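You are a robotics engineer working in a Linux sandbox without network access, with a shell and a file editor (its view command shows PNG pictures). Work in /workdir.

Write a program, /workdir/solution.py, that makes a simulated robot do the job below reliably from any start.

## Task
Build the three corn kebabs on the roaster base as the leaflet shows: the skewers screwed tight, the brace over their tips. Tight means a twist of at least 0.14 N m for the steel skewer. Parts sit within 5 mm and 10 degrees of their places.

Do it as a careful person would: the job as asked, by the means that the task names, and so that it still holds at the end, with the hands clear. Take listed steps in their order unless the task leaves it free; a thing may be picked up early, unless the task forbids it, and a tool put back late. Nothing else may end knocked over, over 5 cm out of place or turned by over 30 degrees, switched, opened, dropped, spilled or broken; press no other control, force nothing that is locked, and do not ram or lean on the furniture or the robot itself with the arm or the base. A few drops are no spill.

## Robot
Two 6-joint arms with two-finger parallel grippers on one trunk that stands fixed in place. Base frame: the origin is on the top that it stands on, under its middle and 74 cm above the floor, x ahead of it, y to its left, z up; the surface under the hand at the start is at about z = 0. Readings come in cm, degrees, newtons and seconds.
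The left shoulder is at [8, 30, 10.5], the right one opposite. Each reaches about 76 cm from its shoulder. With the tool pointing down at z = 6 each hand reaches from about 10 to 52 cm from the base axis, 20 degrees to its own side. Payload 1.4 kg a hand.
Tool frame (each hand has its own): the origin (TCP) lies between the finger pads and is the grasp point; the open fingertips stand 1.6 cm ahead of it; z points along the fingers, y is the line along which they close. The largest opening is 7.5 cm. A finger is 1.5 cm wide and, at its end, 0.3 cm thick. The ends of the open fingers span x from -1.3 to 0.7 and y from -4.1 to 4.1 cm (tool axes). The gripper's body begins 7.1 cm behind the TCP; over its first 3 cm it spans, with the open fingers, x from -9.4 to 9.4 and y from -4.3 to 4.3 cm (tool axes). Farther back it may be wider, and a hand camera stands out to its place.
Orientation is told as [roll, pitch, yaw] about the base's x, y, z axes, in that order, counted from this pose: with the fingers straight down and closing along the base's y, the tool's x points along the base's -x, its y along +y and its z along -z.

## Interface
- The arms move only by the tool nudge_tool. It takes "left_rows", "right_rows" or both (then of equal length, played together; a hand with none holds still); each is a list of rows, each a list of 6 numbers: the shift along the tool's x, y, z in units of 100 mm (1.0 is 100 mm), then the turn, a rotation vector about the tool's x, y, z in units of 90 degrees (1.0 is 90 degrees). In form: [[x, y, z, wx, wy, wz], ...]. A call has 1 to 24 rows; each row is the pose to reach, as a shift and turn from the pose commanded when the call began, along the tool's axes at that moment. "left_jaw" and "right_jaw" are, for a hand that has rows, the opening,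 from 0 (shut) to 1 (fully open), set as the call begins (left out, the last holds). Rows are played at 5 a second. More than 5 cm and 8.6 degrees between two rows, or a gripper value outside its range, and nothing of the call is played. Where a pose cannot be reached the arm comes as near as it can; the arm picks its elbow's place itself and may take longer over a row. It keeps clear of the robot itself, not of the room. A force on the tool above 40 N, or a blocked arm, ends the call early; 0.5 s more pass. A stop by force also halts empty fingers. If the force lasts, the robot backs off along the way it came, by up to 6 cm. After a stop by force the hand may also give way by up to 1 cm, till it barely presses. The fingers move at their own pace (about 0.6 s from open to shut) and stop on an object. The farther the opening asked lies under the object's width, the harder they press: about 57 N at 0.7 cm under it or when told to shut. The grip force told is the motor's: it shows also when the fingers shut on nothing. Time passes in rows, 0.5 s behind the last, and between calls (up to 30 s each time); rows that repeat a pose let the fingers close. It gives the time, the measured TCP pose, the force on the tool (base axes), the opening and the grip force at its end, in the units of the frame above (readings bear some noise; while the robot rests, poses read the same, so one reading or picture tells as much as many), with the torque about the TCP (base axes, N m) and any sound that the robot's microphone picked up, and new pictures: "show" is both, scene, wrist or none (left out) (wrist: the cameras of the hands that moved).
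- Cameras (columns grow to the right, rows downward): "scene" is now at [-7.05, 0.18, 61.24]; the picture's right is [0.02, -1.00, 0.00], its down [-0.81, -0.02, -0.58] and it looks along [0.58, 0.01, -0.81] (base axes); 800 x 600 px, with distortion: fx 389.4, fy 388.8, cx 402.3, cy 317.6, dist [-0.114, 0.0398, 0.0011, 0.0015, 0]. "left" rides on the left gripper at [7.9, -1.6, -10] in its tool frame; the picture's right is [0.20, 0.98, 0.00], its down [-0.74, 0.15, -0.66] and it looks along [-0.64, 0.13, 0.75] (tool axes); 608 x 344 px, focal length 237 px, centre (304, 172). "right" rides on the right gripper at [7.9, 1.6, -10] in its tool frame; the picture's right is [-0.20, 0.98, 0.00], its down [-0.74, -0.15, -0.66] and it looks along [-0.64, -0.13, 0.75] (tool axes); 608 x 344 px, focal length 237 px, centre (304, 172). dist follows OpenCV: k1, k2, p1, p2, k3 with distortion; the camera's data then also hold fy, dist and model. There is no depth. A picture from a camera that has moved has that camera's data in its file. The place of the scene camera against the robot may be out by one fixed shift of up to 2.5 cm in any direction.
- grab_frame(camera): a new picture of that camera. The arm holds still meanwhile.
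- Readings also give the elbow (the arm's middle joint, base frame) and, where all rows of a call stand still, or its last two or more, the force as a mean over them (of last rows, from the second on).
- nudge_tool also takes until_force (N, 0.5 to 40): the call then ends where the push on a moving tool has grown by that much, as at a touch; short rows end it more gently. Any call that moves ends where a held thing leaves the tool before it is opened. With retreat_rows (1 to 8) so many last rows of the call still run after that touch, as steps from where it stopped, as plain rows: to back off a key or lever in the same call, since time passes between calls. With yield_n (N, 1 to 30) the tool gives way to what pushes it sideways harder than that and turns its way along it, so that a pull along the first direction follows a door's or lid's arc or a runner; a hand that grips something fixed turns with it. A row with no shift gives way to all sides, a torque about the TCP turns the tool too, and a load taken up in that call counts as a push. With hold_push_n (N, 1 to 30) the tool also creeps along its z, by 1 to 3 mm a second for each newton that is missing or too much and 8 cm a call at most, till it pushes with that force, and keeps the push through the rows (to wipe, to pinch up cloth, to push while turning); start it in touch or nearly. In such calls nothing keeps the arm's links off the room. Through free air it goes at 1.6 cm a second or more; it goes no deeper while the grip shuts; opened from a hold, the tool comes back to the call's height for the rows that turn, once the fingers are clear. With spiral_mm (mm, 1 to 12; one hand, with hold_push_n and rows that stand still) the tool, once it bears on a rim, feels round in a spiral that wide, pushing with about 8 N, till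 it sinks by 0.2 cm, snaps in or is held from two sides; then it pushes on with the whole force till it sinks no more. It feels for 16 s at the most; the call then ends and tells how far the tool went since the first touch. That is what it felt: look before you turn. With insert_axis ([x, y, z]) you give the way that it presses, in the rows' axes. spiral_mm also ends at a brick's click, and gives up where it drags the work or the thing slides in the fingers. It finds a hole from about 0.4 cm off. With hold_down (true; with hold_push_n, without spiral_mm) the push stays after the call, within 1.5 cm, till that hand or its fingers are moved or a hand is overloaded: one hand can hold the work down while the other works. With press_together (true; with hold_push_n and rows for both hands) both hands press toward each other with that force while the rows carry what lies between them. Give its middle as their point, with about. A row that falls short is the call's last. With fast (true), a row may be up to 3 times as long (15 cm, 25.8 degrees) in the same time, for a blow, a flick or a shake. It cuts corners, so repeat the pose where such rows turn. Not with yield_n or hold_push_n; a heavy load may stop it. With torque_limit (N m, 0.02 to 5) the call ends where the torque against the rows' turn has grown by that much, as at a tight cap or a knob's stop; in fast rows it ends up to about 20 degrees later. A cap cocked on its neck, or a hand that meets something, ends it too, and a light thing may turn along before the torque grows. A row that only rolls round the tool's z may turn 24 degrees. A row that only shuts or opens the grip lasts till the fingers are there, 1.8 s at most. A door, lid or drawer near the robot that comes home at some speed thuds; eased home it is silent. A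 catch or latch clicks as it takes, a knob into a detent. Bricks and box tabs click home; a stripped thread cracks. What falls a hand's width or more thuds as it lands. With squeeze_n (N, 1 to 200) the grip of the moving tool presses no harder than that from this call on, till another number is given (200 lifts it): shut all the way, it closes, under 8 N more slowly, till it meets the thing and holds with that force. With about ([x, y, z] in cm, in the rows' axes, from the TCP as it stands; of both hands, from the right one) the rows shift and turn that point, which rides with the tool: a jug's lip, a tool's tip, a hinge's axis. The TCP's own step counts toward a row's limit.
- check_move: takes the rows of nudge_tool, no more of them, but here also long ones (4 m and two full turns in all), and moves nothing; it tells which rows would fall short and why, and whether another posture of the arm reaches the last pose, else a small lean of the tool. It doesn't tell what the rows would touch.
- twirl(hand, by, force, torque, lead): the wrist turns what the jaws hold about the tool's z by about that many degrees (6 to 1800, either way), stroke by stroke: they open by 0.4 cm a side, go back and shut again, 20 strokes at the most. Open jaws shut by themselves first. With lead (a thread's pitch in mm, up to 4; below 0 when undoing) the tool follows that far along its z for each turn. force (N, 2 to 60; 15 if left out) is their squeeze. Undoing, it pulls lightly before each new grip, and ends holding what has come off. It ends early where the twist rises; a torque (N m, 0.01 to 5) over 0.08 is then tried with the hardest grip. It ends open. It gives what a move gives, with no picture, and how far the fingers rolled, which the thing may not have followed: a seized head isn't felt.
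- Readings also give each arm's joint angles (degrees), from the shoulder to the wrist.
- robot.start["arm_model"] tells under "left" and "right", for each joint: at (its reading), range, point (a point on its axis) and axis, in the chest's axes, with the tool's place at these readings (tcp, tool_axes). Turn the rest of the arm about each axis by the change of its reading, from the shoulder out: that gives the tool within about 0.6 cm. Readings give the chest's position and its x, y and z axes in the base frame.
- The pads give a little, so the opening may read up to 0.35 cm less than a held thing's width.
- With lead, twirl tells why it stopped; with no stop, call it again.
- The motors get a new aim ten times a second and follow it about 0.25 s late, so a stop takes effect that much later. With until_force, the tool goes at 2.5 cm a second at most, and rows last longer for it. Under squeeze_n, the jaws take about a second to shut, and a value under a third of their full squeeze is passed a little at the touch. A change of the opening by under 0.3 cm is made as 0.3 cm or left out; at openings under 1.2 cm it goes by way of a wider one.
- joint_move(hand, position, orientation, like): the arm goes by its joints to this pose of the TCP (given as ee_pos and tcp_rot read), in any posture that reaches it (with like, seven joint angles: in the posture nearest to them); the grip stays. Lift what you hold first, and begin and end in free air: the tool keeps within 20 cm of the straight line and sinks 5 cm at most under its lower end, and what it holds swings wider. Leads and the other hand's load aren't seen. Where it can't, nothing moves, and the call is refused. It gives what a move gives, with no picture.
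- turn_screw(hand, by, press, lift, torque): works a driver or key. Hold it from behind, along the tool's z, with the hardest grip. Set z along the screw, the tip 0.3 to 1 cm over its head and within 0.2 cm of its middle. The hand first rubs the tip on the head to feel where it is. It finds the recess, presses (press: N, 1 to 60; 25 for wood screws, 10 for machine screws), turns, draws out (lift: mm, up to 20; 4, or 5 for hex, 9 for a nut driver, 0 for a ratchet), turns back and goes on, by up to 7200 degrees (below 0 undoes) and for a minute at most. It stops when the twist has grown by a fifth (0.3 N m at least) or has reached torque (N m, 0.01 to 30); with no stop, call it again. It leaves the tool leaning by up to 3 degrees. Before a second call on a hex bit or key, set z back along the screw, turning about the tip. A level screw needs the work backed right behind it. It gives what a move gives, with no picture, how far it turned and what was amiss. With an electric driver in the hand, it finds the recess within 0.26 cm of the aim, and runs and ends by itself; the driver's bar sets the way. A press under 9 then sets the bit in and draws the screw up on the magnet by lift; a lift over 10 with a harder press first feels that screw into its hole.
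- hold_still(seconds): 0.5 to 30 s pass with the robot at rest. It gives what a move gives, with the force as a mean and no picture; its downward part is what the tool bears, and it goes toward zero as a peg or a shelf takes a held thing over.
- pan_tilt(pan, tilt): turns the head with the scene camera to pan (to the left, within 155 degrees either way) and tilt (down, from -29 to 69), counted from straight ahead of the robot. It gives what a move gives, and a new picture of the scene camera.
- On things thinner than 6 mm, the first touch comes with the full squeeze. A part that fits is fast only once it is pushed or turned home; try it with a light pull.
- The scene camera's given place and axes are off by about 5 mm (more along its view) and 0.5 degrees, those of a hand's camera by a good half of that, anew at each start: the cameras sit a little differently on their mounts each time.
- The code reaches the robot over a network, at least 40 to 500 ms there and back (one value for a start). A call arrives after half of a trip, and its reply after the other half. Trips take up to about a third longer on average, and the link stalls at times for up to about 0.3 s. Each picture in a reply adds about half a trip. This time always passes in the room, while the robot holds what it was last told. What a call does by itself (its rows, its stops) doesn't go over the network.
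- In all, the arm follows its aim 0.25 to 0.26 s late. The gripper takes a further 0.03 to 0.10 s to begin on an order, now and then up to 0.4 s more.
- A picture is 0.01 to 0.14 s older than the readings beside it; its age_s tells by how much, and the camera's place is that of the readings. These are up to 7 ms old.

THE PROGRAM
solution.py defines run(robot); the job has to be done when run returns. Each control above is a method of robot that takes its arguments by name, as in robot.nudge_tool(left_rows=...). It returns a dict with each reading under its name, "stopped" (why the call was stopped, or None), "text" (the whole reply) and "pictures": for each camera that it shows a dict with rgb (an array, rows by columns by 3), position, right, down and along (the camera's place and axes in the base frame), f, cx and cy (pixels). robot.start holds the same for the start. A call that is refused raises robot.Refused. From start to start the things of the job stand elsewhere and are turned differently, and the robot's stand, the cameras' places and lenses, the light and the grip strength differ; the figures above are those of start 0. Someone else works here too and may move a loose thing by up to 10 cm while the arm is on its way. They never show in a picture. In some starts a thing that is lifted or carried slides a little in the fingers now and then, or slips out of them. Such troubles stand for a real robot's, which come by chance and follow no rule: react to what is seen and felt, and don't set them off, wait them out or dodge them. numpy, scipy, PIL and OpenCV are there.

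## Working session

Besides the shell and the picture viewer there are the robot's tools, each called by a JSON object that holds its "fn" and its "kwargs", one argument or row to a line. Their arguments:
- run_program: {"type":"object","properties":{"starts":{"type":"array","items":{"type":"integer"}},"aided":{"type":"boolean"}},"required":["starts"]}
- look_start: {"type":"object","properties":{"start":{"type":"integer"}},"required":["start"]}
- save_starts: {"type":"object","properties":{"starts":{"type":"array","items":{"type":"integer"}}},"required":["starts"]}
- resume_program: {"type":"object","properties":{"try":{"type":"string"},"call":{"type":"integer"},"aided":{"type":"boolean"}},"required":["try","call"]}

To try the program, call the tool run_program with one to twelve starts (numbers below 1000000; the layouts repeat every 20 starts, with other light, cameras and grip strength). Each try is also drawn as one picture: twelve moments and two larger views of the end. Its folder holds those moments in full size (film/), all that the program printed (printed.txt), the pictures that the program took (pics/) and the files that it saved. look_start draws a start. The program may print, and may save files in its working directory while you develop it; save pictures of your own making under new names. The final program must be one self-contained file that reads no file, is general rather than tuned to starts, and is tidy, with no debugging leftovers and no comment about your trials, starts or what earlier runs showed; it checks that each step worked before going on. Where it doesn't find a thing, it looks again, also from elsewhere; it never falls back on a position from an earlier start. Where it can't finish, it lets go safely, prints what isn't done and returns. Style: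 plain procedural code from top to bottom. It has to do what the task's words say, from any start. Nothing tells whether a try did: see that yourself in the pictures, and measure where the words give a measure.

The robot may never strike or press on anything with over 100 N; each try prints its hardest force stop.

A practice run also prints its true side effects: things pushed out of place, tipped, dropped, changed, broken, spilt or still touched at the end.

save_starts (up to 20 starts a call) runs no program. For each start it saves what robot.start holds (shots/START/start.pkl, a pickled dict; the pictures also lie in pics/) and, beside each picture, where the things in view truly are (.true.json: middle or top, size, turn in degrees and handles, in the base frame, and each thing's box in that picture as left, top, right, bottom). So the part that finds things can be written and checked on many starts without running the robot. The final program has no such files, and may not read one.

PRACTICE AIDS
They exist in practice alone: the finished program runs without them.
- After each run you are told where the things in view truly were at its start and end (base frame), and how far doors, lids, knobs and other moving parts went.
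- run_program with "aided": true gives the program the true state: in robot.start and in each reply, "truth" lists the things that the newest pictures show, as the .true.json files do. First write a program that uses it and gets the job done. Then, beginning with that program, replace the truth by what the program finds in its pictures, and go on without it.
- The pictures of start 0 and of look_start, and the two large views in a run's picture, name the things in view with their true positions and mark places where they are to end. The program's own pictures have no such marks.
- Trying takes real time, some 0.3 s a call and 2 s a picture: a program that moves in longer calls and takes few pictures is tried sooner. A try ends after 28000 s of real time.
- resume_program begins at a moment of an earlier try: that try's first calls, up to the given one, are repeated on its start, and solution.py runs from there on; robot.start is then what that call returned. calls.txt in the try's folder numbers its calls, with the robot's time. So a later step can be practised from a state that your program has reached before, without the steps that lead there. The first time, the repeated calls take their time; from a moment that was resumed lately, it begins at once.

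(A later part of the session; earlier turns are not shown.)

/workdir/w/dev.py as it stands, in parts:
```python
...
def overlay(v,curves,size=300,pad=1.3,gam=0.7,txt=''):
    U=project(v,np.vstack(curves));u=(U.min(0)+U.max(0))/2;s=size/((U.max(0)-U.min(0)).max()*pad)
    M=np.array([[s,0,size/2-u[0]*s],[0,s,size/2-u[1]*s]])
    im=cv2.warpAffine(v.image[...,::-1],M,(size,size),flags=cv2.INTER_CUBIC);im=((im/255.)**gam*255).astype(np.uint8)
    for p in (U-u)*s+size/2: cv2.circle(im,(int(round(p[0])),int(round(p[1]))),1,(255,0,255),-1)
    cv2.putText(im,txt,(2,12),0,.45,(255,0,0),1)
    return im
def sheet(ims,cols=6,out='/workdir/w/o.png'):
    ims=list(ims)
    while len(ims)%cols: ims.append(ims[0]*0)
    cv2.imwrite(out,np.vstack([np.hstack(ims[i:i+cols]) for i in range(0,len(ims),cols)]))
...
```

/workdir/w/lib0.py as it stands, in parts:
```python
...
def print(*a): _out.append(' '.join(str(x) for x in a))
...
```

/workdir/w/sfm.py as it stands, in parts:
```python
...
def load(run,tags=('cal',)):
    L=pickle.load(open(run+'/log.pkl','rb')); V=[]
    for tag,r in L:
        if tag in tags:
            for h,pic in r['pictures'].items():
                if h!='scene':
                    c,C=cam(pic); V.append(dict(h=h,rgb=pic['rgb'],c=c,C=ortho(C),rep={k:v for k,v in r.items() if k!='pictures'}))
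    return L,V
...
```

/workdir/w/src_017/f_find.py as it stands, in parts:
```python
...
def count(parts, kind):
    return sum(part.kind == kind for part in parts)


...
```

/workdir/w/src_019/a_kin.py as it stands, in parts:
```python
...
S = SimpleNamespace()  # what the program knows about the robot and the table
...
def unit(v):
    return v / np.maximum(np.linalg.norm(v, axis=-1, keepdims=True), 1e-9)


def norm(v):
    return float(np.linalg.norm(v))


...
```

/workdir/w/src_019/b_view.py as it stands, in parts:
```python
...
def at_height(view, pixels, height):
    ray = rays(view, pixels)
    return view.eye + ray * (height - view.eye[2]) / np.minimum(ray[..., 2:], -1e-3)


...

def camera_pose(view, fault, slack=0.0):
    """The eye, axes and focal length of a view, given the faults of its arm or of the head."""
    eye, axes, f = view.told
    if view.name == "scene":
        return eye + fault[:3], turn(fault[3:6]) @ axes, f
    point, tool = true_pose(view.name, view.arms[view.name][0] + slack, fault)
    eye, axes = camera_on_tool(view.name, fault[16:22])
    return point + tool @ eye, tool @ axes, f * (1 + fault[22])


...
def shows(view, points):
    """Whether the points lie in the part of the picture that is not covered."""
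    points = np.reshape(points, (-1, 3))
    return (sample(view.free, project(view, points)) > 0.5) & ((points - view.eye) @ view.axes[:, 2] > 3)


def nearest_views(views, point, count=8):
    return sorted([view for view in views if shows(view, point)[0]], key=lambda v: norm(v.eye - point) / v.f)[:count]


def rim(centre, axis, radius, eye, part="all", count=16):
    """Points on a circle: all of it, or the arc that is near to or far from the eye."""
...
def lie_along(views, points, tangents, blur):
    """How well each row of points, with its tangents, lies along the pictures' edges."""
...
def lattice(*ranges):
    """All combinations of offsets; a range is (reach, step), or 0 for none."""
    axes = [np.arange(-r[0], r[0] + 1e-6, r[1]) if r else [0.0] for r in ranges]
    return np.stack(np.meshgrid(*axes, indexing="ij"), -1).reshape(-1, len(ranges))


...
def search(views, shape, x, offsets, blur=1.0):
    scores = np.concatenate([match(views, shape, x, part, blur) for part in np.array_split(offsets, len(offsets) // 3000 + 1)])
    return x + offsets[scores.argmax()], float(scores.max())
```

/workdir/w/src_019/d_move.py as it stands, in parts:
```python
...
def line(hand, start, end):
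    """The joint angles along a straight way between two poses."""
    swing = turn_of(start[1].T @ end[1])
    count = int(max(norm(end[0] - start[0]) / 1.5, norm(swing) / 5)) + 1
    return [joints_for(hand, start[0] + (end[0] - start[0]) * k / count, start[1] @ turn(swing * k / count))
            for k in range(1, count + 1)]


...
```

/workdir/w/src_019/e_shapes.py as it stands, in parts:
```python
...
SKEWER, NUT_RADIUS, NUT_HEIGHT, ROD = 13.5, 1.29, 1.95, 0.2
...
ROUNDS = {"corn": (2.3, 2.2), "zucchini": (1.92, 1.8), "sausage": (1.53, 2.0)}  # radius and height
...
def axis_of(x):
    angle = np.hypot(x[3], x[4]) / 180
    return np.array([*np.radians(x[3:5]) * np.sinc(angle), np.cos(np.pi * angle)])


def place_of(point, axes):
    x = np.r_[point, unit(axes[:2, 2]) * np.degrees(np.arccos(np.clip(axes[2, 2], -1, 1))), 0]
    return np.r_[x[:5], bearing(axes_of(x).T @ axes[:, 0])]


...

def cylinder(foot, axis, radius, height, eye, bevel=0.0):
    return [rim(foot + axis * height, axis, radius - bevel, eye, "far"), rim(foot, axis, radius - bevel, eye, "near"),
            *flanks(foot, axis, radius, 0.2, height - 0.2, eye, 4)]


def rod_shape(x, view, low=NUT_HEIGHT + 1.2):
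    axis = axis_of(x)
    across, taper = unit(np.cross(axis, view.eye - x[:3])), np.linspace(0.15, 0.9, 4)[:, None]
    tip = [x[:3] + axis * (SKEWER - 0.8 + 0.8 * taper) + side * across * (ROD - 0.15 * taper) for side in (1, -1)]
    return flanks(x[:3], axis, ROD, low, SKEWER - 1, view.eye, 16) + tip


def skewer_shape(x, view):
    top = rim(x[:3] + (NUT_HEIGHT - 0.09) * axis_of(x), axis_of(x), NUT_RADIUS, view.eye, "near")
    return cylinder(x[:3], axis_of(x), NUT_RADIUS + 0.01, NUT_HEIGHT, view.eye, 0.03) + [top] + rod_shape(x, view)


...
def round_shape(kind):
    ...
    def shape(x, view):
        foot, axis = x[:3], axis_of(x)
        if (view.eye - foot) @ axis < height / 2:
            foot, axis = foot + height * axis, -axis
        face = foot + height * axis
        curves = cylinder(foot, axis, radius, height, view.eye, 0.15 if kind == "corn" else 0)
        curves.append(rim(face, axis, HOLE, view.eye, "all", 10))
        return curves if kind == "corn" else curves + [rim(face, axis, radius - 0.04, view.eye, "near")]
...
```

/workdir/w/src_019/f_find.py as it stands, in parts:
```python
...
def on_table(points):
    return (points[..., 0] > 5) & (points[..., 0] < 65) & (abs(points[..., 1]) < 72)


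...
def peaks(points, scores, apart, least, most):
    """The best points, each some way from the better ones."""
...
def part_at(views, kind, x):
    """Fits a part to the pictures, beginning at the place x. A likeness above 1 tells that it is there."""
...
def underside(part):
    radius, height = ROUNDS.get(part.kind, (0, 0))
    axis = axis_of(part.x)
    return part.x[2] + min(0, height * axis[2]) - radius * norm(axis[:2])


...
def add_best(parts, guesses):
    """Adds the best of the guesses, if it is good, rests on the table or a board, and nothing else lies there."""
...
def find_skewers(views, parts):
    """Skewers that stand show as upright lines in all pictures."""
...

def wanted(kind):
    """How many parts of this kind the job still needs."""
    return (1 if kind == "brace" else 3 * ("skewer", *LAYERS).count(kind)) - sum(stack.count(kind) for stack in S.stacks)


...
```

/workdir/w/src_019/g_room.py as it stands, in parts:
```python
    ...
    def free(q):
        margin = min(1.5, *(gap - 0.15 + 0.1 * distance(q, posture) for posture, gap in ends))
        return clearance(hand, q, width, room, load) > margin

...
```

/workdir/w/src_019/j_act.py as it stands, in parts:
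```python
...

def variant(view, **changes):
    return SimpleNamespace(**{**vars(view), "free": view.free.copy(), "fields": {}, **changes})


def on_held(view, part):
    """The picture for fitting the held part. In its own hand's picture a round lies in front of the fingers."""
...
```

{"fn": "run_program", "kwargs": {
  "starts": [0,1,2,4,6,7,8,9,10,12],
  "aided": true
}}

```text
start 0: the program ran to its end; ended at 448 s after 247 calls; force stops 0; side effects: none; picture: runs/020_start0/film.png
truly, at the start (base frame, cm): roaster base middle [32.3, -0.3, 1.2], turned -91.0 degrees; corn wheel middle [17.2, 22.6, 1.1], turned -91.0 degrees; corn wheel middle [23.6, 39.6, 1.8], turned 86.0 degrees; corn wheel middle [33.3, 38.7, 2.0], turned 150.0 degrees; zucchini round middle [24.8, -19.4, 2.1], turned -102.0 degrees; zucchini round middle [44.3, -19.9, 1.5], turned 102.0 degrees; zucchini round middle [44.0, -29.1, 1.7], turned -16.0 degrees; sausage round middle [38.4, -13.2, 1.7], turned -8.0 degrees; sausage round middle [30.4, -26.6, 2.2], turned -87.0 degrees; sausage round middle [12.9, -19.8, 1.0], turned -147.0 degrees; corn wheel middle [15.4, 30.6, 1.1], turned -167.0 degrees; corn wheel middle [30.7, 25.7, 2.3], turned -90.0 degrees; corn wheel middle [21.6, 14.8, 2.3], turned -99.0 degrees; skewer brace middle [45.9, 28.9, 3.2], turned -77.0 degrees; steel skewer middle [38.1, -18.4, 8.0], turned -87.0 degrees; steel skewer middle [38.4, -26.2, 8.0], turned -87.0 degrees
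truly, at the end (base frame, cm): roaster base middle [32.3, -0.3, 1.2], turned -91.0 degrees; corn wheel middle [17.2, 22.6, 1.1], turned -91.0 degrees; corn wheel middle [23.6, 39.6, 1.8], turned 86.0 degrees; corn wheel middle [33.3, 38.7, 2.0], turned 150.0 degrees; zucchini round middle [25.2, -18.4, 2.1], turned -100.0 degrees; zucchini round middle [44.3, -19.9, 1.5], turned 102.0 degrees; zucchini round middle [43.9, -29.1, 1.7], turned -15.0 degrees; sausage round middle [36.9, -17.3, 2.6], turned -11.0 degrees; sausage round middle [30.4, -26.6, 2.2], turned -87.0 degrees; sausage round middle [12.9, -19.8, 1.0], turned -147.0 degrees; corn wheel middle [15.4, 30.6, 1.1], turned -167.0 degrees; corn wheel middle [30.7, 25.7, 2.3], turned -90.0 degrees; corn wheel middle [26.3, -3.9, 2.0], turned -165.0 degrees; skewer brace middle [43.9, 16.8, 3.2], turned -77.0 degrees; steel skewer middle [32.7, -0.7, 1.4], turned 83.0 degrees; steel skewer middle [29.7, -3.1, 1.4], turned 16.0 degrees

start 1: the program ran to its end; ended at 440 s after 243 calls; force stops 0; side effects: none; picture: runs/020_start1/film.png
truly, at the start (base frame, cm): roaster base middle [36.1, 7.4, 1.2], turned -91.0 degrees; corn wheel middle [45.2, 24.8, 2.3], turned 151.0 degrees; corn wheel middle [17.5, 23.0, 1.1], turned -175.0 degrees; zucchini round middle [51.6, -25.6, 0.9], turned 180.0 degrees; zucchini round middle [49.8, -7.5, 1.6], turned 133.0 degrees; zucchini round middle [30.0, -22.2, 2.1], turned -148.0 degrees; sausage round middle [50.7, -17.2, 1.0], turned 122.0 degrees; sausage round middle [36.4, -17.0, 2.2], turned -87.0 degrees; sausage round middle [39.4, -24.7, 2.2], turned 49.0 degrees; corn wheel middle [35.6, 49.4, 1.9], turned 68.0 degrees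; corn wheel middle [34.6, 36.2, 2.3], turned -93.0 degrees; corn wheel middle [29.1, 25.0, 2.3], turned -161.0 degrees; skewer brace middle [51.3, 40.4, 3.2], turned -76.0 degrees; steel skewer middle [43.9, -8.8, 8.0], turned -87.0 degrees; steel skewer middle [44.3, -16.6, 8.0], turned -87.0 degrees; steel skewer middle [44.7, -24.4, 8.0], turned -87.0 degrees
truly, at the end (base frame, cm): roaster base middle [36.1, 7.4, 1.2], turned -91.0 degrees; corn wheel middle [23.3, 44.1, 2.0], turned -180.0 degrees; corn wheel middle [45.2, 24.8, 2.3], turned 151.0 degrees; corn wheel middle [17.5, 23.0, 1.1], turned -175.0 degrees; zucchini round middle [51.6, -25.6, 0.9], turned 180.0 degrees; zucchini round middle [46.5, -2.5, 2.0], turned 124.0 degrees; zucchini round middle [30.0, -22.2, 2.1], turned -148.0 degrees; sausage round middle [50.7, -17.2, 1.0], turned 122.0 degrees; sausage round middle [42.1, -10.8, 2.2], turned -81.0 degrees; sausage round middle [39.3, -24.8, 2.2], turned 49.0 degrees; corn wheel middle [35.6, 49.4, 1.9], turned 68.0 degrees; corn wheel middle [34.6, 36.2, 2.3], turned -93.0 degrees; corn wheel middle [26.6, 14.8, 1.1], turned 149.0 degrees; skewer brace middle [51.3, 37.0, 3.2], turned -77.0 degrees; steel skewer middle [43.8, -2.9, 6.8], turned -82.0 degrees; steel skewer middle [39.9, 1.0, 7.4], turned -71.0 degrees

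start 2: the program ran to its end; ended at 363 s after 230 calls; force stops 0; side effects: none; picture: runs/020_start2/film.png
truly, at the start (base frame, cm): roaster base middle [39.3, 4.6, 1.2], turned -92.0 degrees; corn wheel middle [18.8, 31.5, 1.1], turned 161.0 degrees; corn wheel middle [35.6, 46.9, 1.1], turned 13.0 degrees; corn wheel middle [17.7, 19.3, 1.1], turned -112.0 degrees; zucchini round middle [38.2, -9.8, 2.1], turned 18.0 degrees; zucchini round middle [19.7, -12.0, 0.9], turned 35.0 degrees; zucchini round middle [24.9, -34.8, 1.6], turned -162.0 degrees; sausage round middle [50.4, -11.2, 1.0], turned -174.0 degrees; sausage round middle [36.0, -21.5, 2.2], turned -90.0 degrees; sausage round middle [20.0, -20.3, 1.0], turned 18.0 degrees; corn wheel middle [44.0, 20.1, 2.3], turned -167.0 degrees; corn wheel middle [34.4, 30.0, 2.3], turned -90.0 degrees; corn wheel middle [30.2, 37.3, 2.3], turned 168.0 degrees; skewer brace middle [47.9, 36.6, 3.2], turned -16.0 degrees; steel skewer middle [44.0, -13.7, 8.0], turned -90.0 degrees; steel skewer middle [44.0, -21.5, 8.0], turned -90.0 degrees
truly, at the end (base frame, cm): roaster base middle [39.3, 4.6, 1.2], turned -92.0 degrees; corn wheel middle [18.8, 31.5, 1.1], turned 161.0 degrees; corn wheel middle [35.6, 46.9, 1.1], turned 13.0 degrees; corn wheel middle [17.7, 19.3, 1.1], turned -112.0 degrees; zucchini round middle [38.1, -7.9, 1.9], turned -15.0 degrees; zucchini round middle [19.7, -12.0, 0.9], turned 35.0 degrees; zucchini round middle [24.9, -34.8, 1.6], turned -161.0 degrees; sausage round middle [49.5, -6.7, 1.0], turned -162.0 degrees; sausage round middle [36.0, -21.5, 2.2], turned -90.0 degrees; sausage round middle [20.0, -20.3, 1.0], turned 18.0 degrees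; corn wheel middle [42.7, 19.9, 2.3], turned -161.0 degrees; corn wheel middle [34.4, 30.0, 2.3], turned -90.0 degrees; corn wheel middle [30.2, 37.3, 2.3], turned 168.0 degrees; skewer brace middle [48.1, 34.4, 3.2], turned -21.0 degrees; steel skewer middle [45.2, 1.4, 7.4], turned -65.0 degrees; steel skewer middle [35.6, -11.1, 1.7], turned -150.0 degrees

start 4: the program ran to its end; ended at 429 s after 236 calls; force stops 0; side effects: none; picture: runs/020_start4/film.png
truly, at the start (base frame, cm): roaster base middle [39.8, 8.5, 1.2], turned -94.0 degrees; corn wheel middle [29.2, 52.4, 1.1], turned 63.0 degrees; corn wheel middle [38.3, 50.4, 1.1], turned -32.0 degrees; corn wheel middle [46.5, 24.4, 2.3], turned 39.0 degrees; zucchini round middle [19.5, -6.8, 0.9], turned 2.0 degrees; zucchini round middle [32.8, -23.5, 2.1], turned 46.0 degrees; zucchini round middle [24.8, -16.3, 0.9], turned -79.0 degrees; sausage round middle [24.0, -31.7, 1.0], turned 16.0 degrees; sausage round middle [39.7, -17.1, 2.2], turned -90.0 degrees; sausage round middle [53.2, -16.1, 1.7], turned -131.0 degrees; corn wheel middle [20.8, 32.2, 1.1], turned -68.0 degrees; corn wheel middle [34.4, 35.0, 2.3], turned -90.0 degrees; corn wheel middle [23.0, 21.4, 1.8], turned -2.0 degrees; skewer brace middle [46.1, 36.6, 3.2], turned -99.0 degrees; steel skewer middle [47.7, -9.3, 8.0], turned -90.0 degrees; steel skewer middle [47.7, -17.1, 8.0], turned -90.0 degrees
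truly, at the end (base frame, cm): roaster base middle [39.8, 8.5, 1.2], turned -94.0 degrees; corn wheel middle [29.2, 52.4, 1.1], turned 63.0 degrees; corn wheel middle [38.3, 50.4, 1.1], turned -32.0 degrees; corn wheel middle [45.9, 12.2, 2.3], turned -32.0 degrees; zucchini round middle [26.0, -0.8, 0.9], turned 11.0 degrees; zucchini round middle [32.8, -23.6, 2.1], turned 46.0 degrees; zucchini round middle [24.8, -16.3, 0.9], turned -79.0 degrees; sausage round middle [24.0, -31.7, 1.0], turned 16.0 degrees; sausage round middle [42.8, -7.7, 2.2], turned -79.0 degrees; sausage round middle [53.2, -16.1, 1.7], turned -130.0 degrees; corn wheel middle [20.8, 32.2, 1.1], turned -68.0 degrees; corn wheel middle [34.4, 35.0, 2.3], turned -90.0 degrees; corn wheel middle [23.0, 21.4, 1.8], turned -2.0 degrees; skewer brace middle [47.9, 26.3, 3.2], turned -98.0 degrees; steel skewer middle [47.6, -0.6, 6.8], turned -99.0 degrees; steel skewer middle [45.7, 2.7, 2.4], turned -3.0 degrees

start 6: the program ran to its end; ended at 352 s after 253 calls; force stops 0; side effects: none; picture: runs/020_start6/film.png
truly, at the start (base frame, cm): roaster base middle [32.7, 18.5, 1.2], turned -90.0 degrees; corn wheel middle [43.1, 33.6, 2.3], turned 60.0 degrees; corn wheel middle [27.3, 36.8, 2.3], turned -76.0 degrees; zucchini round middle [15.0, 3.7, 0.9], turned -164.0 degrees; zucchini round middle [23.2, -17.0, 2.1], turned 163.0 degrees; zucchini round middle [33.3, -14.6, 2.1], turned -21.0 degrees; sausage round middle [46.7, -8.0, 1.0], turned -21.0 degrees; sausage round middle [31.0, -6.5, 2.2], turned -90.0 degrees; sausage round middle [22.3, -22.9, 1.0], turned 81.0 degrees; corn wheel middle [36.7, 58.5, 1.8], turned -102.0 degrees; corn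 wheel middle [29.4, 45.0, 2.3], turned -90.0 degrees; corn wheel middle [14.3, 48.7, 1.1], turned -82.0 degrees; skewer brace middle [39.6, 45.0, 3.2], turned -90.0 degrees; steel skewer middle [39.0, 1.3, 8.0], turned -90.0 degrees; steel skewer middle [39.0, -6.5, 8.0], turned -90.0 degrees; steel skewer middle [39.0, -14.3, 8.0], turned -90.0 degrees
truly, at the end (base frame, cm): roaster base middle [32.7, 18.5, 1.2], turned -90.0 degrees; corn wheel middle [42.8, 33.4, 2.3], turned 62.0 degrees; corn wheel middle [15.0, 37.3, 1.1], turned -101.0 degrees; corn wheel middle [27.3, 36.8, 2.3], turned -75.0 degrees; zucchini round middle [26.9, 14.8, 1.8], turned -161.0 degrees; zucchini round middle [23.2, -17.0, 2.1], turned 163.0 degrees; zucchini round middle [33.3, -14.6, 2.1], turned -21.0 degrees; sausage round middle [46.7, -8.0, 1.0], turned -21.0 degrees; sausage round middle [38.4, 4.5, 2.2], turned 144.0 degrees; sausage round middle [22.3, -22.9, 1.0], turned 81.0 degrees; corn wheel middle [36.7, 58.5, 1.8], turned -102.0 degrees; corn wheel middle [29.4, 45.0, 2.3], turned -90.0 degrees; skewer brace middle [38.7, 41.1, 3.2], turned -87.0 degrees; steel skewer middle [46.5, 3.7, 0.8], turned 25.0 degrees; steel skewer middle [38.7, -2.0, 8.0], turned -83.0 degrees; steel skewer middle [38.1, -4.9, 8.0], turned -78.0 degrees

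start 7: the program ran to its end; ended at 387 s after 238 calls; force stops 0; side effects: none; picture: runs/020_start7/film.png
truly, at the start (base frame, cm): roaster base middle [37.5, -6.0, 1.2], turned -90.0 degrees; corn wheel middle [39.1, 9.4, 2.3], turned -53.0 degrees; corn wheel middle [18.8, 18.0, 1.1], turned -146.0 degrees; corn wheel middle [33.1, 26.4, 2.3], turned -79.0 degrees; zucchini round middle [23.2, -21.2, 2.1], turned 41.0 degrees; zucchini round middle [34.0, -22.8, 2.1], turned 8.0 degrees; zucchini round middle [27.8, -27.5, 2.1], turned -155.0 degrees; sausage round middle [32.6, 5.5, 1.5], turned 2.0 degrees; sausage round middle [34.9, -32.0, 2.2], turned -86.0 degrees; sausage round middle [52.0, -36.3, 1.0], turned -55.0 degrees; corn wheel middle [19.4, 28.8, 1.1], turned -7.0 degrees; corn wheel middle [34.4, 20.0, 2.3], turned -90.0 degrees; corn wheel middle [31.0, 37.3, 1.1], turned 167.0 degrees; skewer brace middle [46.7, 30.4, 3.2], turned -47.0 degrees; steel skewer middle [42.4, -23.7, 8.0], turned -86.0 degrees; steel skewer middle [42.8, -31.5, 8.0], turned -87.0 degrees
truly, at the end (base frame, cm): roaster base middle [37.5, -6.0, 1.2], turned -90.0 degrees; corn wheel middle [32.2, -3.9, 2.0], turned -73.0 degrees; corn wheel middle [18.8, 18.0, 1.1], turned -146.0 degrees; corn wheel middle [33.1, 26.4, 2.3], turned -79.0 degrees; zucchini round middle [23.2, -21.2, 2.1], turned 41.0 degrees; zucchini round middle [37.8, -16.3, 2.8], turned -11.0 degrees; zucchini round middle [27.8, -27.5, 2.1], turned -155.0 degrees; sausage round middle [32.6, 5.5, 1.5], turned 2.0 degrees; sausage round middle [37.2, -29.3, 2.2], turned -83.0 degrees; sausage round middle [52.0, -36.3, 1.0], turned -55.0 degrees;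 corn wheel middle [19.4, 28.8, 1.1], turned -7.0 degrees; corn wheel middle [34.4, 20.0, 2.3], turned -90.0 degrees; corn wheel middle [31.0, 37.3, 1.1], turned 167.0 degrees; skewer brace middle [40.6, -0.6, 3.6], turned -88.0 degrees; steel skewer middle [41.9, -13.6, 2.0], turned 23.0 degrees; steel skewer middle [39.0, -18.3, 6.8], turned -162.0 degrees

start 8: the program ran to its end; ended at 395 s after 234 calls; force stops 0; side effects: none; picture: runs/020_start8/film.png
truly, at the start (base frame, cm): roaster base middle [37.1, 0.6, 1.2], turned -90.0 degrees; corn wheel middle [41.3, 36.7, 2.3], turned -68.0 degrees; corn wheel middle [31.8, 40.7, 1.1], turned -108.0 degrees; corn wheel middle [23.9, 41.4, 1.1], turned 109.0 degrees; zucchini round middle [26.7, -12.7, 1.8], turned 91.0 degrees; zucchini round middle [18.7, -23.8, 0.9], turned 97.0 degrees; zucchini round middle [31.1, -27.9, 2.1], turned 59.0 degrees; sausage round middle [32.6, -17.5, 2.2], turned 35.0 degrees; sausage round middle [37.7, -26.0, 2.2], turned -100.0 degrees; sausage round middle [17.0, -16.1, 1.0], turned 123.0 degrees; corn wheel middle [25.2, 26.3, 2.3], turned -102.0 degrees; corn wheel middle [33.3, 26.3, 2.3], turned -90.0 degrees; corn wheel middle [20.8, 14.8, 1.8], turned -87.0 degrees; skewer brace middle [43.5, 26.3, 3.2], turned -90.0 degrees; steel skewer middle [46.9, -19.8, 8.0], turned -100.0 degrees; steel skewer middle [45.6, -27.4, 8.0], turned -100.0 degrees
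truly, at the end (base frame, cm): roaster base middle [37.1, 0.6, 1.2], turned -90.0 degrees; corn wheel middle [41.3, 36.7, 2.3], turned -68.0 degrees; corn wheel middle [31.8, 40.7, 1.1], turned -108.0 degrees; corn wheel middle [23.9, 41.4, 1.1], turned 109.0 degrees; zucchini round middle [28.7, -7.5, 1.8], turned 173.0 degrees; zucchini round middle [18.7, -23.8, 0.9], turned 97.0 degrees; zucchini round middle [31.1, -27.9, 2.1], turned 59.0 degrees; sausage round middle [38.0, -11.9, 1.6], turned 6.0 degrees; sausage round middle [37.7, -26.0, 2.2], turned -100.0 degrees; sausage round middle [17.0, -16.1, 1.0], turned 123.0 degrees; corn wheel middle [25.2, 26.3, 2.3], turned -102.0 degrees; corn wheel middle [33.3, 26.3, 2.3], turned -90.0 degrees; corn wheel middle [24.8, 10.8, 1.1], turned -76.0 degrees; skewer brace middle [44.2, 22.6, 3.2], turned -90.0 degrees; steel skewer middle [36.4, -10.4, 0.8], turned -83.0 degrees; steel skewer middle [45.2, -20.2, 8.0], turned -96.0 degrees

start 9: the program ran to its end; ended at 389 s after 240 calls; force stops 0; side effects: none; picture: runs/020_start9/film.png
truly, at the start (base frame, cm): roaster base middle [36.6, 5.6, 1.2], turned -89.0 degrees; corn wheel middle [18.5, 23.6, 1.1], turned 103.0 degrees; corn wheel middle [45.2, 40.7, 2.3], turned 115.0 degrees; corn wheel middle [33.7, 46.2, 1.1], turned 12.0 degrees; zucchini round middle [33.8, -28.4, 2.1], turned 132.0 degrees; zucchini round middle [52.7, -30.0, 0.9], turned 15.0 degrees; zucchini round middle [23.9, -22.6, 2.1], turned 104.0 degrees; sausage round middle [35.4, -9.8, 2.2], turned -22.0 degrees; sausage round middle [34.3, -21.2, 2.2], turned -89.0 degrees; sausage round middle [26.0, -37.7, 1.0], turned 34.0 degrees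; corn wheel middle [18.8, 32.2, 1.1], turned -143.0 degrees; corn wheel middle [34.4, 30.0, 2.3], turned -90.0 degrees; skewer brace middle [44.6, 30.0, 3.2], turned -90.0 degrees; steel skewer middle [42.2, -13.2, 8.0], turned -89.0 degrees; steel skewer middle [42.3, -21.0, 8.0], turned -89.0 degrees; steel skewer middle [42.5, -28.9, 8.0], turned -89.0 degrees
truly, at the end (base frame, cm): roaster base middle [36.6, 5.6, 1.2], turned -89.0 degrees; corn wheel middle [18.5, 23.6, 1.1], turned 103.0 degrees; corn wheel middle [45.2, 40.7, 2.3], turned 115.0 degrees; corn wheel middle [33.7, 46.2, 1.1], turned 12.0 degrees; zucchini round middle [33.8, -28.4, 2.1], turned 132.0 degrees; zucchini round middle [52.7, -30.0, 0.9], turned 15.0 degrees; zucchini round middle [26.6, -13.2, 2.1], turned 84.0 degrees; sausage round middle [35.6, -8.2, 1.7], turned -37.0 degrees; sausage round middle [34.3, -21.2, 2.2], turned -89.0 degrees; sausage round middle [26.0, -37.7, 1.0], turned 34.0 degrees; corn wheel middle [18.8, 32.2, 1.1], turned -143.0 degrees; corn wheel middle [35.6, 27.6, 2.3], turned -104.0 degrees; corn wheel middle [19.6, 43.6, 1.1], turned 92.0 degrees; skewer brace middle [44.5, 19.3, 3.4], turned -93.0 degrees; steel skewer middle [38.5, -3.8, 2.1], turned -114.0 degrees; steel skewer middle [38.0, 5.2, 1.7], turned -160.0 degrees

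start 10: the program ran to its end; ended at 356 s after 260 calls; force stops 0; side effects: none; picture: runs/020_start10/film.png
truly, at the start (base frame, cm): roaster base middle [39.6, 13.5, 1.2], turned -91.0 degrees; corn wheel middle [21.9, 52.4, 1.1], turned 132.0 degrees; corn wheel middle [17.9, 26.2, 1.1], turned -123.0 degrees; corn wheel middle [42.6, 52.4, 1.8], turned 62.0 degrees; zucchini round middle [34.1, -21.2, 2.1], turned -166.0 degrees; zucchini round middle [34.7, -4.1, 2.1], turned -169.0 degrees; zucchini round middle [26.8, -26.9, 1.5], turned -65.0 degrees; sausage round middle [49.9, -15.1, 1.6], turned -57.0 degrees; sausage round middle [35.5, -12.4, 2.2], turned -86.0 degrees; sausage round middle [20.6, -1.0, 1.5], turned 91.0 degrees; corn wheel middle [29.7, 28.3, 2.3], turned -106.0 degrees; corn wheel middle [34.7, 39.3, 2.3], turned -94.0 degrees; corn wheel middle [22.7, 37.7, 1.9], turned 74.0 degrees; skewer brace middle [45.4, 33.1, 3.2], turned -60.0 degrees; steel skewer middle [43.0, -4.1, 8.0], turned -86.0 degrees; steel skewer middle [43.5, -11.8, 8.0], turned -86.0 degrees
truly, at the end (base frame, cm): roaster base middle [39.6, 13.5, 1.2], turned -91.0 degrees; corn wheel middle [21.9, 52.4, 1.1], turned 132.0 degrees; corn wheel middle [17.9, 26.2, 1.1], turned -123.0 degrees; corn wheel middle [42.6, 52.4, 1.8], turned 62.0 degrees; zucchini round middle [34.1, -21.2, 2.1], turned -166.0 degrees; zucchini round middle [33.4, 10.5, 1.5], turned -161.0 degrees; zucchini round middle [26.8, -26.9, 1.5], turned -65.0 degrees; sausage round middle [49.9, -15.1, 1.6], turned -57.0 degrees; sausage round middle [35.5, -12.4, 2.2], turned -86.0 degrees; sausage round middle [32.4, 1.5, 1.5], turned -174.0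 degrees; corn wheel middle [33.2, 20.7, 2.9], turned -130.0 degrees; corn wheel middle [34.7, 39.3, 2.3], turned -94.0 degrees; corn wheel middle [22.7, 37.7, 1.9], turned 74.0 degrees; skewer brace middle [40.3, 13.5, 4.3], turned -88.0 degrees; steel skewer middle [42.0, 14.7, 1.4], turned 42.0 degrees; steel skewer middle [49.8, 1.2, 1.5], turned -41.0 degrees

start 12: the program ran to its end; ended at 338 s after 263 calls; force stops 0; side effects: none; picture: runs/020_start12/film.png
truly, at the start (base frame, cm): roaster base middle [37.7, -6.8, 1.2], turned -91.0 degrees; corn wheel middle [20.4, 29.8, 1.1], turned 98.0 degrees; corn wheel middle [18.5, 19.8, 1.1], turned -122.0 degrees; corn wheel middle [34.7, 26.9, 2.3], turned 119.0 degrees; zucchini round middle [32.0, -21.8, 2.1], turned 70.0 degrees; zucchini round middle [16.9, -18.9, 0.9], turned -27.0 degrees; sausage round middle [27.2, -29.0, 2.2], turned -107.0 degrees; sausage round middle [36.0, -31.5, 2.2], turned -90.0 degrees; sausage round middle [50.3, -27.1, 1.0], turned 161.0 degrees; corn wheel middle [27.7, 37.4, 1.1], turned 179.0 degrees; corn wheel middle [34.4, 20.0, 2.3], turned -90.0 degrees; corn wheel middle [27.6, 24.9, 2.3], turned -88.0 degrees; skewer brace middle [47.6, 16.3, 3.2], turned -90.0 degrees; steel skewer middle [44.0, -23.7, 8.0], turned -90.0 degrees; steel skewer middle [44.0, -31.5, 8.0], turned -90.0 degrees; steel skewer middle [44.0, -39.3, 8.0], turned -90.0 degrees
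truly, at the end (base frame, cm): roaster base middle [37.7, -6.8, 1.2], turned -91.0 degrees; corn wheel middle [20.4, 29.8, 1.1], turned 98.0 degrees; corn wheel middle [18.5, 19.8, 1.1], turned -122.0 degrees; corn wheel middle [34.7, 26.9, 2.3], turned 119.0 degrees; zucchini round middle [37.4, -18.6, 1.9], turned 1.0 degrees; zucchini round middle [16.9, -18.9, 0.9], turned -27.0 degrees; zucchini round middle [23.9, -45.4, 1.5], turned 161.0 degrees; sausage round middle [27.2, -29.0, 2.2], turned -107.0 degrees; sausage round middle [36.0, -31.5, 2.2], turned -90.0 degrees; sausage round middle [50.7, -19.0, 1.0], turned 173.0 degrees; corn wheel middle [27.7, 37.4, 1.1], turned 179.0 degrees; corn wheel middle [38.7, 12.0, 2.3], turned -106.0 degrees; corn wheel middle [27.6, 24.9, 2.3], turned -88.0 degrees; skewer brace middle [47.1, 16.4, 3.2], turned -90.0 degrees; steel skewer middle [43.9, -11.9, 2.5], turned -26.0 degrees; steel skewer middle [38.4, -8.0, 7.4], turned -49.0 degrees
```

```bash
cd /workdir && python3 - <<'E'
import cv2,glob,numpy as np,pickle
ims=[]
for d in sorted(glob.glob('runs/020_start*')):
    st,V,T=pickle.load(open(d+'/dump1.pkl','rb'))
    v=V[0];c=st['base'][:3]+[0,-3,0]
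    l=(c-v.eye)@v.axes;u=l[:2]/l[2]*v.f+v.middle;s=520/(50*v.f/l[2])
    im=cv2.warpAffine(v.image[...,::-1],np.array([[s,0,260-u[0]*s],[0,s,170-u[1]*s]]),(520,330),flags=cv2.INTER_CUBIC)
    cv2.putText(im,d.split('start')[1],(3,15),0,.6,(0,0,255),2);ims.append(im)
    print(d[9:],[(t['centre'],t['yaw'],t['tilt']) for t in T.values() if t['name']=='steel skewer'],open(d+'/out.txt').read().count('TROUBLE'))
ims+=[ims[0]*0]*2
cv2.imwrite('w/o.png',np.vstack([np.hstack(ims[i:i+3]) for i in range(0,12,3)]))
E
```

```text
start0 [([32.7, -0.7, 1.4], 83.0, 96), ([29.7, -3.1, 1.4], 16.0, 96)] 0
start1 [([43.8, -2.9, 6.8], -82.0, 0), ([39.9, 1.0, 7.4], -71.0, 0)] 0
start10 [([42.0, 14.7, 1.4], 42.0, 96), ([49.8, 1.2, 1.5], -41.0, 102)] 0
start12 [([43.9, -11.9, 2.5], -26.0, 79), ([38.4, -8.0, 7.4], -49.0, 0)] 1
start2 [([45.2, 1.4, 7.4], -65.0, 0), ([35.6, -11.1, 1.7], -150.0, 99)] 1
start4 [([47.6, -0.6, 6.8], -99.0, 0), ([45.7, 2.7, 2.4], -3.0, 81)] 0
start6 [([46.5, 3.7, 0.8], 25.0, 96), ([38.7, -2.0, 8.0], -83.0, 0), ([38.1, -4.9, 8.0], -78.0, 0)] 0
start7 [([41.9, -13.6, 2.0], 23.0, 94), ([39.0, -18.3, 6.8], -162.0, 0)] 0
start8 [([36.4, -10.4, 0.8], -83.0, 95), ([45.2, -20.2, 8.0], -96.0, 0)] 0
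start9 [([38.5, -3.8, 2.1], -114.0, 83), ([38.0, 5.2, 1.7], -160.0, 92)] 0
```

View /workdir/w/o.png

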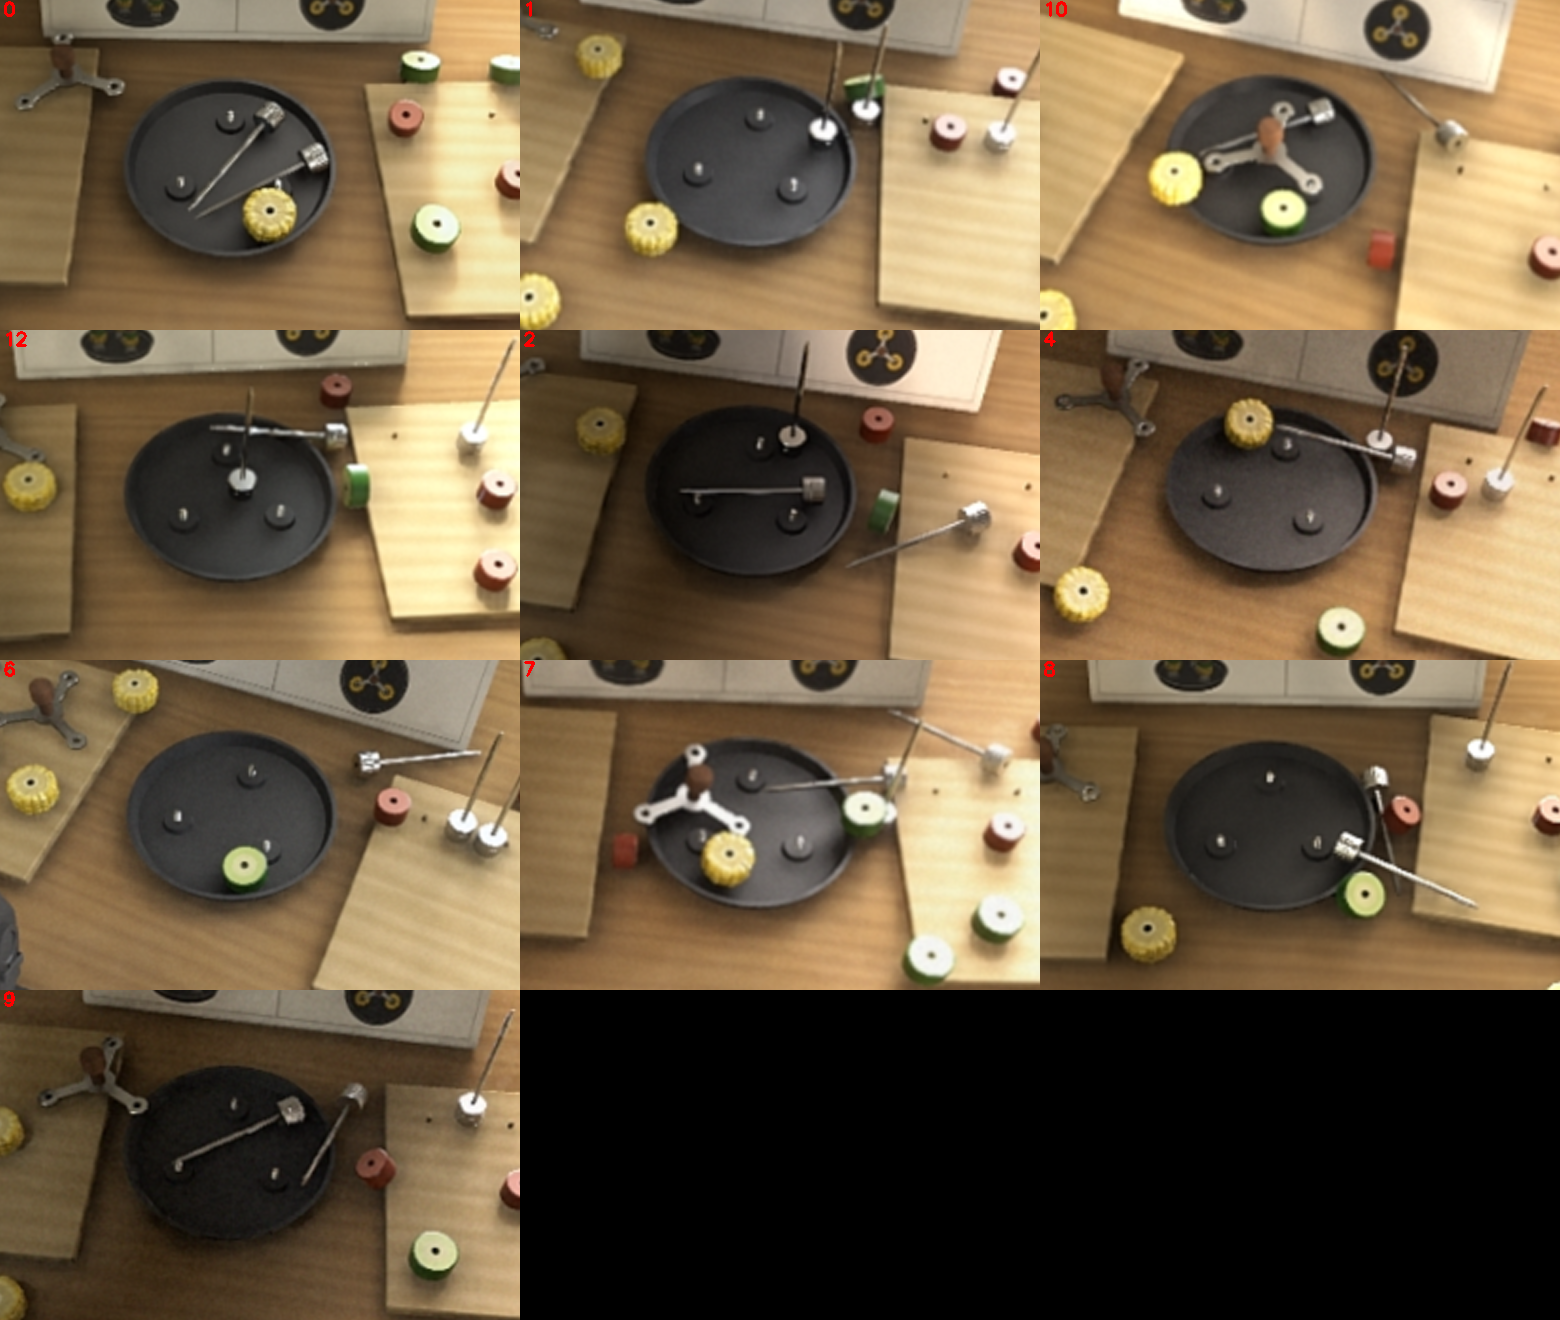

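```bash
cd /workdir && python3 - <<'E'
import re
def sub(f,a,b):
    s=open('src/'+f).read();assert s.count(a)==1,(f,a,s.count(a));open('src/'+f,'w').write(s.replace(a,b))
sub('j_act.py','''def variant(view, **changes):
    return SimpleNamespace(**{**vars(view), "free": view.free.copy(), "fields": {}, **changes})


''','')
sub('b_view.py','''def camera_pose(view, fault, slack=0.0):''','''def variant(view, **changes):
    return SimpleNamespace(**{**vars(view), "free": view.free.copy(), "fields": {}, **changes})


def camera_pose(view, fault, slack=0.0):''')
sub('e_shapes.py','''    top = rim(x[:3] + (NUT_HEIGHT - 0.09) * axis_of(x), axis_of(x), NUT_RADIUS, view.eye, "near")
    return cylinder(x[:3], axis_of(x), NUT_RADIUS + 0.01, NUT_HEIGHT, view.eye, 0.03) + [top] + rod_shape(x, view)
''','''    foot, axis = facing(x, NUT_HEIGHT, view.eye)
    edge = rim(foot + (NUT_HEIGHT - 0.09) * axis, axis, NUT_RADIUS, view.eye, "near")
    return cylinder(foot, axis, NUT_RADIUS + 0.01, NUT_HEIGHT, view.eye, 0.03) + [edge] + rod_shape(x, view)
''')
sub('e_shapes.py','''def cylinder(foot''','''def facing(x, height, eye):
    """The foot and axis of a cylinder at x, with the end that faces the eye as its top."""
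    foot, axis = x[:3], axis_of(x)
    return (foot + height * axis, -axis) if (eye - foot) @ axis < height / 2 else (foot, axis)


def cylinder(foot''')
sub('e_shapes.py','''        foot, axis = x[:3], axis_of(x)
        if (view.eye - foot) @ axis < height / 2:
            foot, axis = foot + height * axis, -axis
        face''','''        foot, axis = facing(x, height, view.eye)
        face''')
sub('e_shapes.py','''def place_of(point, axes):
    x = np.r_[point, unit(axes[:2, 2]) * np.degrees(np.arccos(np.clip(axes[2, 2], -1, 1))), 0]
    return''','''def place_along(point, axis):
    return np.r_[point, unit(axis[:2]) * np.degrees(np.arccos(np.clip(axis[2], -1, 1))), 0]


def place_of(point, axes):
    x = place_along(point, axes[:, 2])
    return''')
sub('f_find.py','''def wanted(kind):''','''def thin_lines(view):
    """The picture with nothing left in it but thin lines and specks."""
    bright, dark = (cv2.morphologyEx(view.image, kind, np.ones((9, 9))) for kind in (cv2.MORPH_TOPHAT, cv2.MORPH_BLACKHAT))
    return variant(view, image=np.maximum(bright, dark))


def low_lines(views):
    """The middles and directions of thin straight things just above the table, best first.
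    The ends of each straight edge in a picture are put at the heights at which the other pictures agree."""
    heights = (lattice((1.2, 0.3), (1.2, 0.3), 0) + 1.6)[:, :2]
    pieces = []
    for view in views:
        found = cv2.createLineSegmentDetector().detect(cv2.cvtColor(view.image, cv2.COLOR_RGB2GRAY))[0]
        for pixels in np.reshape(() if found is None else found, (-1, 2, 2)):
            ends = at_height(view, pixels, 1.6)
            if 4 < norm(ends[1] - ends[0]) < 12 and on_table(ends).all() and shows(view, ends).all():
                pieces.append(at_height(view, pixels, heights[..., None]))
    if not pieces:
        return []
    starts, ends = np.moveaxis(pieces, 2, 0)
    votes, seen = np.zeros(starts.shape[:2]), np.zeros(len(starts))
    for view in views:
        visible = shows(view, (starts + ends).mean(1) / 2)
        if visible.any():
            points = np.linspace(starts[visible], ends[visible], 6, axis=2)
            votes[visible] += lie_along([thin_lines(view)], points, unit(ends - starts)[visible, :, None], 1.5)
        seen += visible
    best = np.arange(len(votes)), votes.argmax(1)
    directions = unit(ends - starts)[best]
    lines = np.c_[(starts + ends)[best] / 2, 5 * directions * np.sign(directions[:, 1:2])]
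    S.ll = votes[best] / (seen + 3), lines  #dev
    return [(line[:3], line[3:] / 5) for line in peaks(lines, votes[best] / (seen + 3), 2.5, 0.15, 24)]


def find_fallen(views, parts):
    """Skewers that lie are thin lines with a nut at one end."""
    for point, direction in low_lines(views):
        if sum(part.kind == "skewer" for part in parts) < wanted("skewer"):
            near, slides = nearest_views(views, point), np.outer(np.arange(-0.75, 0.8, 0.15), np.r_[direction, 0, 0, 0])
            tries = [search(near, skewer_shape, place_along(point - back * axis, axis), slides, 1.5)
                     for axis in (direction, -direction) for back in np.arange(4, 12, 1.5)]
            guesses = [part_at(near, "skewer", x) for x, _ in sorted(tries, key=lambda found: -found[1])[:2]]  #dev
            S.gl.append((point, guesses))  #dev
            add_best(parts, [part_at(near, "skewer", x) for x, _ in sorted(tries, key=lambda found: -found[1])[:2]])


def wanted(kind):''')
sub('f_find.py','''    radius, height = ROUNDS.get(part.kind, (0, 0))''','''    radius, height = {"skewer": (NUT_RADIUS, NUT_HEIGHT), "brace": (0, 0), **ROUNDS}[part.kind]''')
E
cat > w/ly2.py <<'E'
exec(open('/workdir/w/dev.py').read())
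ims=[]
for d in sys.argv[1:]:
    st,V,T=pickle.load(open('/workdir/runs/020_start%s/dump1.pkl'%d if d.isdigit() else '/workdir/w/cal/'+d,'rb'));vars(S).update(st);S.gl=[]
    parts=[];t0=time.time();find_skewers(V,parts);n=len(parts);t1=time.time()
    old=wanted;wanted=lambda k:9
    find_fallen(V,parts);wanted=old
    print('==',d,'standing',[(round(p.merit,2)) for p in parts[:n]],'lines',len(S.ll[0]),len(S.gl),'t %.1f %.1f'%(t1-t0,time.time()-t1))
    print('  ',' '.join('%.2f'%max(g.merit for g in gs) for _,gs in S.gl))
    for p in parts[n:]:
        print('   ',p.x[:3]+6.75*axis_of(p.x),'tilt %.0f merit %.2f under %.2f'%(norm(p.x[3:5]),p.merit,underside(p)))
        v=nearest_views(V,p.x[:3]+5*axis_of(p.x))[0];ims.append(overlay(v,skewer_shape(p.x,v),260,txt='%s %.2f'%(d,p.merit)))
sheet(ims,6)
E
python3 w/ly2.py L_019_start25_1.pkl 0 1 2 4 6 7 8 9 10 12
```

```text
== L_019_start25_1.pkl standing [] lines 432 24 t 2.2 9.7
   0.67 0.43 0.33 0.31 0.23 0.39 0.30 0.33 0.36 0.31 0.22 0.27 0.33 0.33 0.30 0.26 0.49 0.27 0.28 0.26 0.44 0.22 0.24 0.35
    [ 34.1  -18.54   2.07] tilt 95 merit 0.67 under 1.21
== 0 standing [0.76] lines 446 24 t 2.2 9.3
   0.49 0.71 0.56 0.48 0.70 0.37 0.44 0.40 0.35 0.27 0.26 0.23 0.38 0.35 0.31 0.33 0.36 0.19 0.40 0.26 0.24 0.25 0.29 0.24
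    [32.53 -0.61  1.49] tilt 95 merit 0.71 under 0.64
    [29.71 -3.08  1.62] tilt 94 merit 0.56 under 0.65
== 1 standing [0.61, 0.59, 0.62] lines 548 24 t 2.2 9.0
   0.30 0.31 0.27 0.30 0.33 0.33 0.36 0.27 0.31 0.25 0.30 0.28 0.37 0.27 0.25 0.24 0.26 0.24 0.22 0.18 0.29 0.32 0.24 0.46
== 2 standing [0.63] lines 386 24 t 2.0 9.2
   0.62 0.43 0.65 0.30 0.51 0.38 0.22 0.23 0.25 0.20 0.34 0.20 0.19 0.24 0.22 0.33 0.24 0.30 0.42 0.27 0.21 0.24 0.24 0.25
    [38.53  4.42  1.79] tilt 91 merit 0.62 under 0.63
    [ 35.72 -11.01   1.7 ] tilt 99 merit 0.65 under 1.19
== 4 standing [0.55, 0.71] lines 475 24 t 1.9 9.4
   0.40 0.53 0.36 0.55 0.43 0.33 0.38 0.38 0.37 0.34 0.38 0.51 0.29 0.38 0.31 0.30 0.27 0.31 0.34 0.33 0.29 0.37 0.34 0.33
    [45.03  2.19  3.1 ] tilt 80 merit 0.55 under 0.71
    [45.93  6.93  2.76] tilt 90 merit 0.51 under 1.42
== 6 standing [0.66, 0.6] lines 461 24 t 2.1 9.6
   0.69 0.23 0.37 0.28 0.29 0.32 0.26 0.42 0.31 0.32 0.24 0.39 0.31 0.45 0.27 0.24 0.22 0.22 0.29 0.24 0.32 0.28 0.36 0.34
    [46.44  3.65  0.93] tilt 95 merit 0.69 under 0.06
== 7 standing [0.54] lines 489 24 t 2.4 10.3
   0.62 0.67 0.51 0.63 0.25 0.41 0.34 0.39 0.37 0.34 0.25 0.61 0.37 0.44 0.25 0.48 0.33 0.18 0.23 0.33 0.41 0.35 0.35 0.25
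    [ 41.83 -13.69   1.91] tilt 95 merit 0.62 under 1.01
    [ 49.59 -25.42   1.25] tilt 103 merit 0.67 under 1.03
== 8 standing [0.72] lines 430 24 t 2.3 10.1
   0.28 0.37 0.33 0.59 0.33 0.32 0.33 0.22 0.28 0.24 0.42 0.24 0.17 0.50 0.28 0.47 0.32 0.31 0.18 0.30 0.30 0.28 0.34 0.29
    [ 30.76 -11.94   1.92] tilt 91 merit 0.59 under 0.73
    [ 36.5  -10.51   0.81] tilt 94 merit 0.50 under -0.13
== 9 standing [0.68] lines 467 24 t 2.3 10.0
   0.57 0.40 0.51 0.39 0.59 0.27 0.28 0.27 0.21 0.29 0.23 0.28 0.33 0.28 0.24 0.29 0.23 0.22 0.33 0.30 0.26 0.25 0.43 0.32
    [38.4  -3.71  2.17] tilt 83 merit 0.57 under 0.07
    [37.9   5.21  2.12] tilt 96 merit 0.51 under 1.34
== 10 standing [0.75] lines 531 24 t 2.2 10.1
   0.30 0.33 0.23 0.37 0.33 0.72 0.30 0.25 0.34 0.56 0.32 0.30 0.48 0.29 0.18 0.24 0.19 0.35 0.43 0.33 0.31 0.37 0.34 0.35
    [49.72  1.27  1.5 ] tilt 102 merit 0.72 under 1.26
== 12 standing [0.7, 0.59] lines 433 24 t 2.4 10.0
   0.34 0.64 0.42 0.26 0.21 0.39 0.24 0.33 0.35 0.28 0.29 0.29 0.28 0.22 0.29 0.22 0.30 0.39 0.33 0.38 0.36 0.29 0.27 0.28
    [ 43.92 -11.88   2.43] tilt 79 merit 0.64 under -0.10
```

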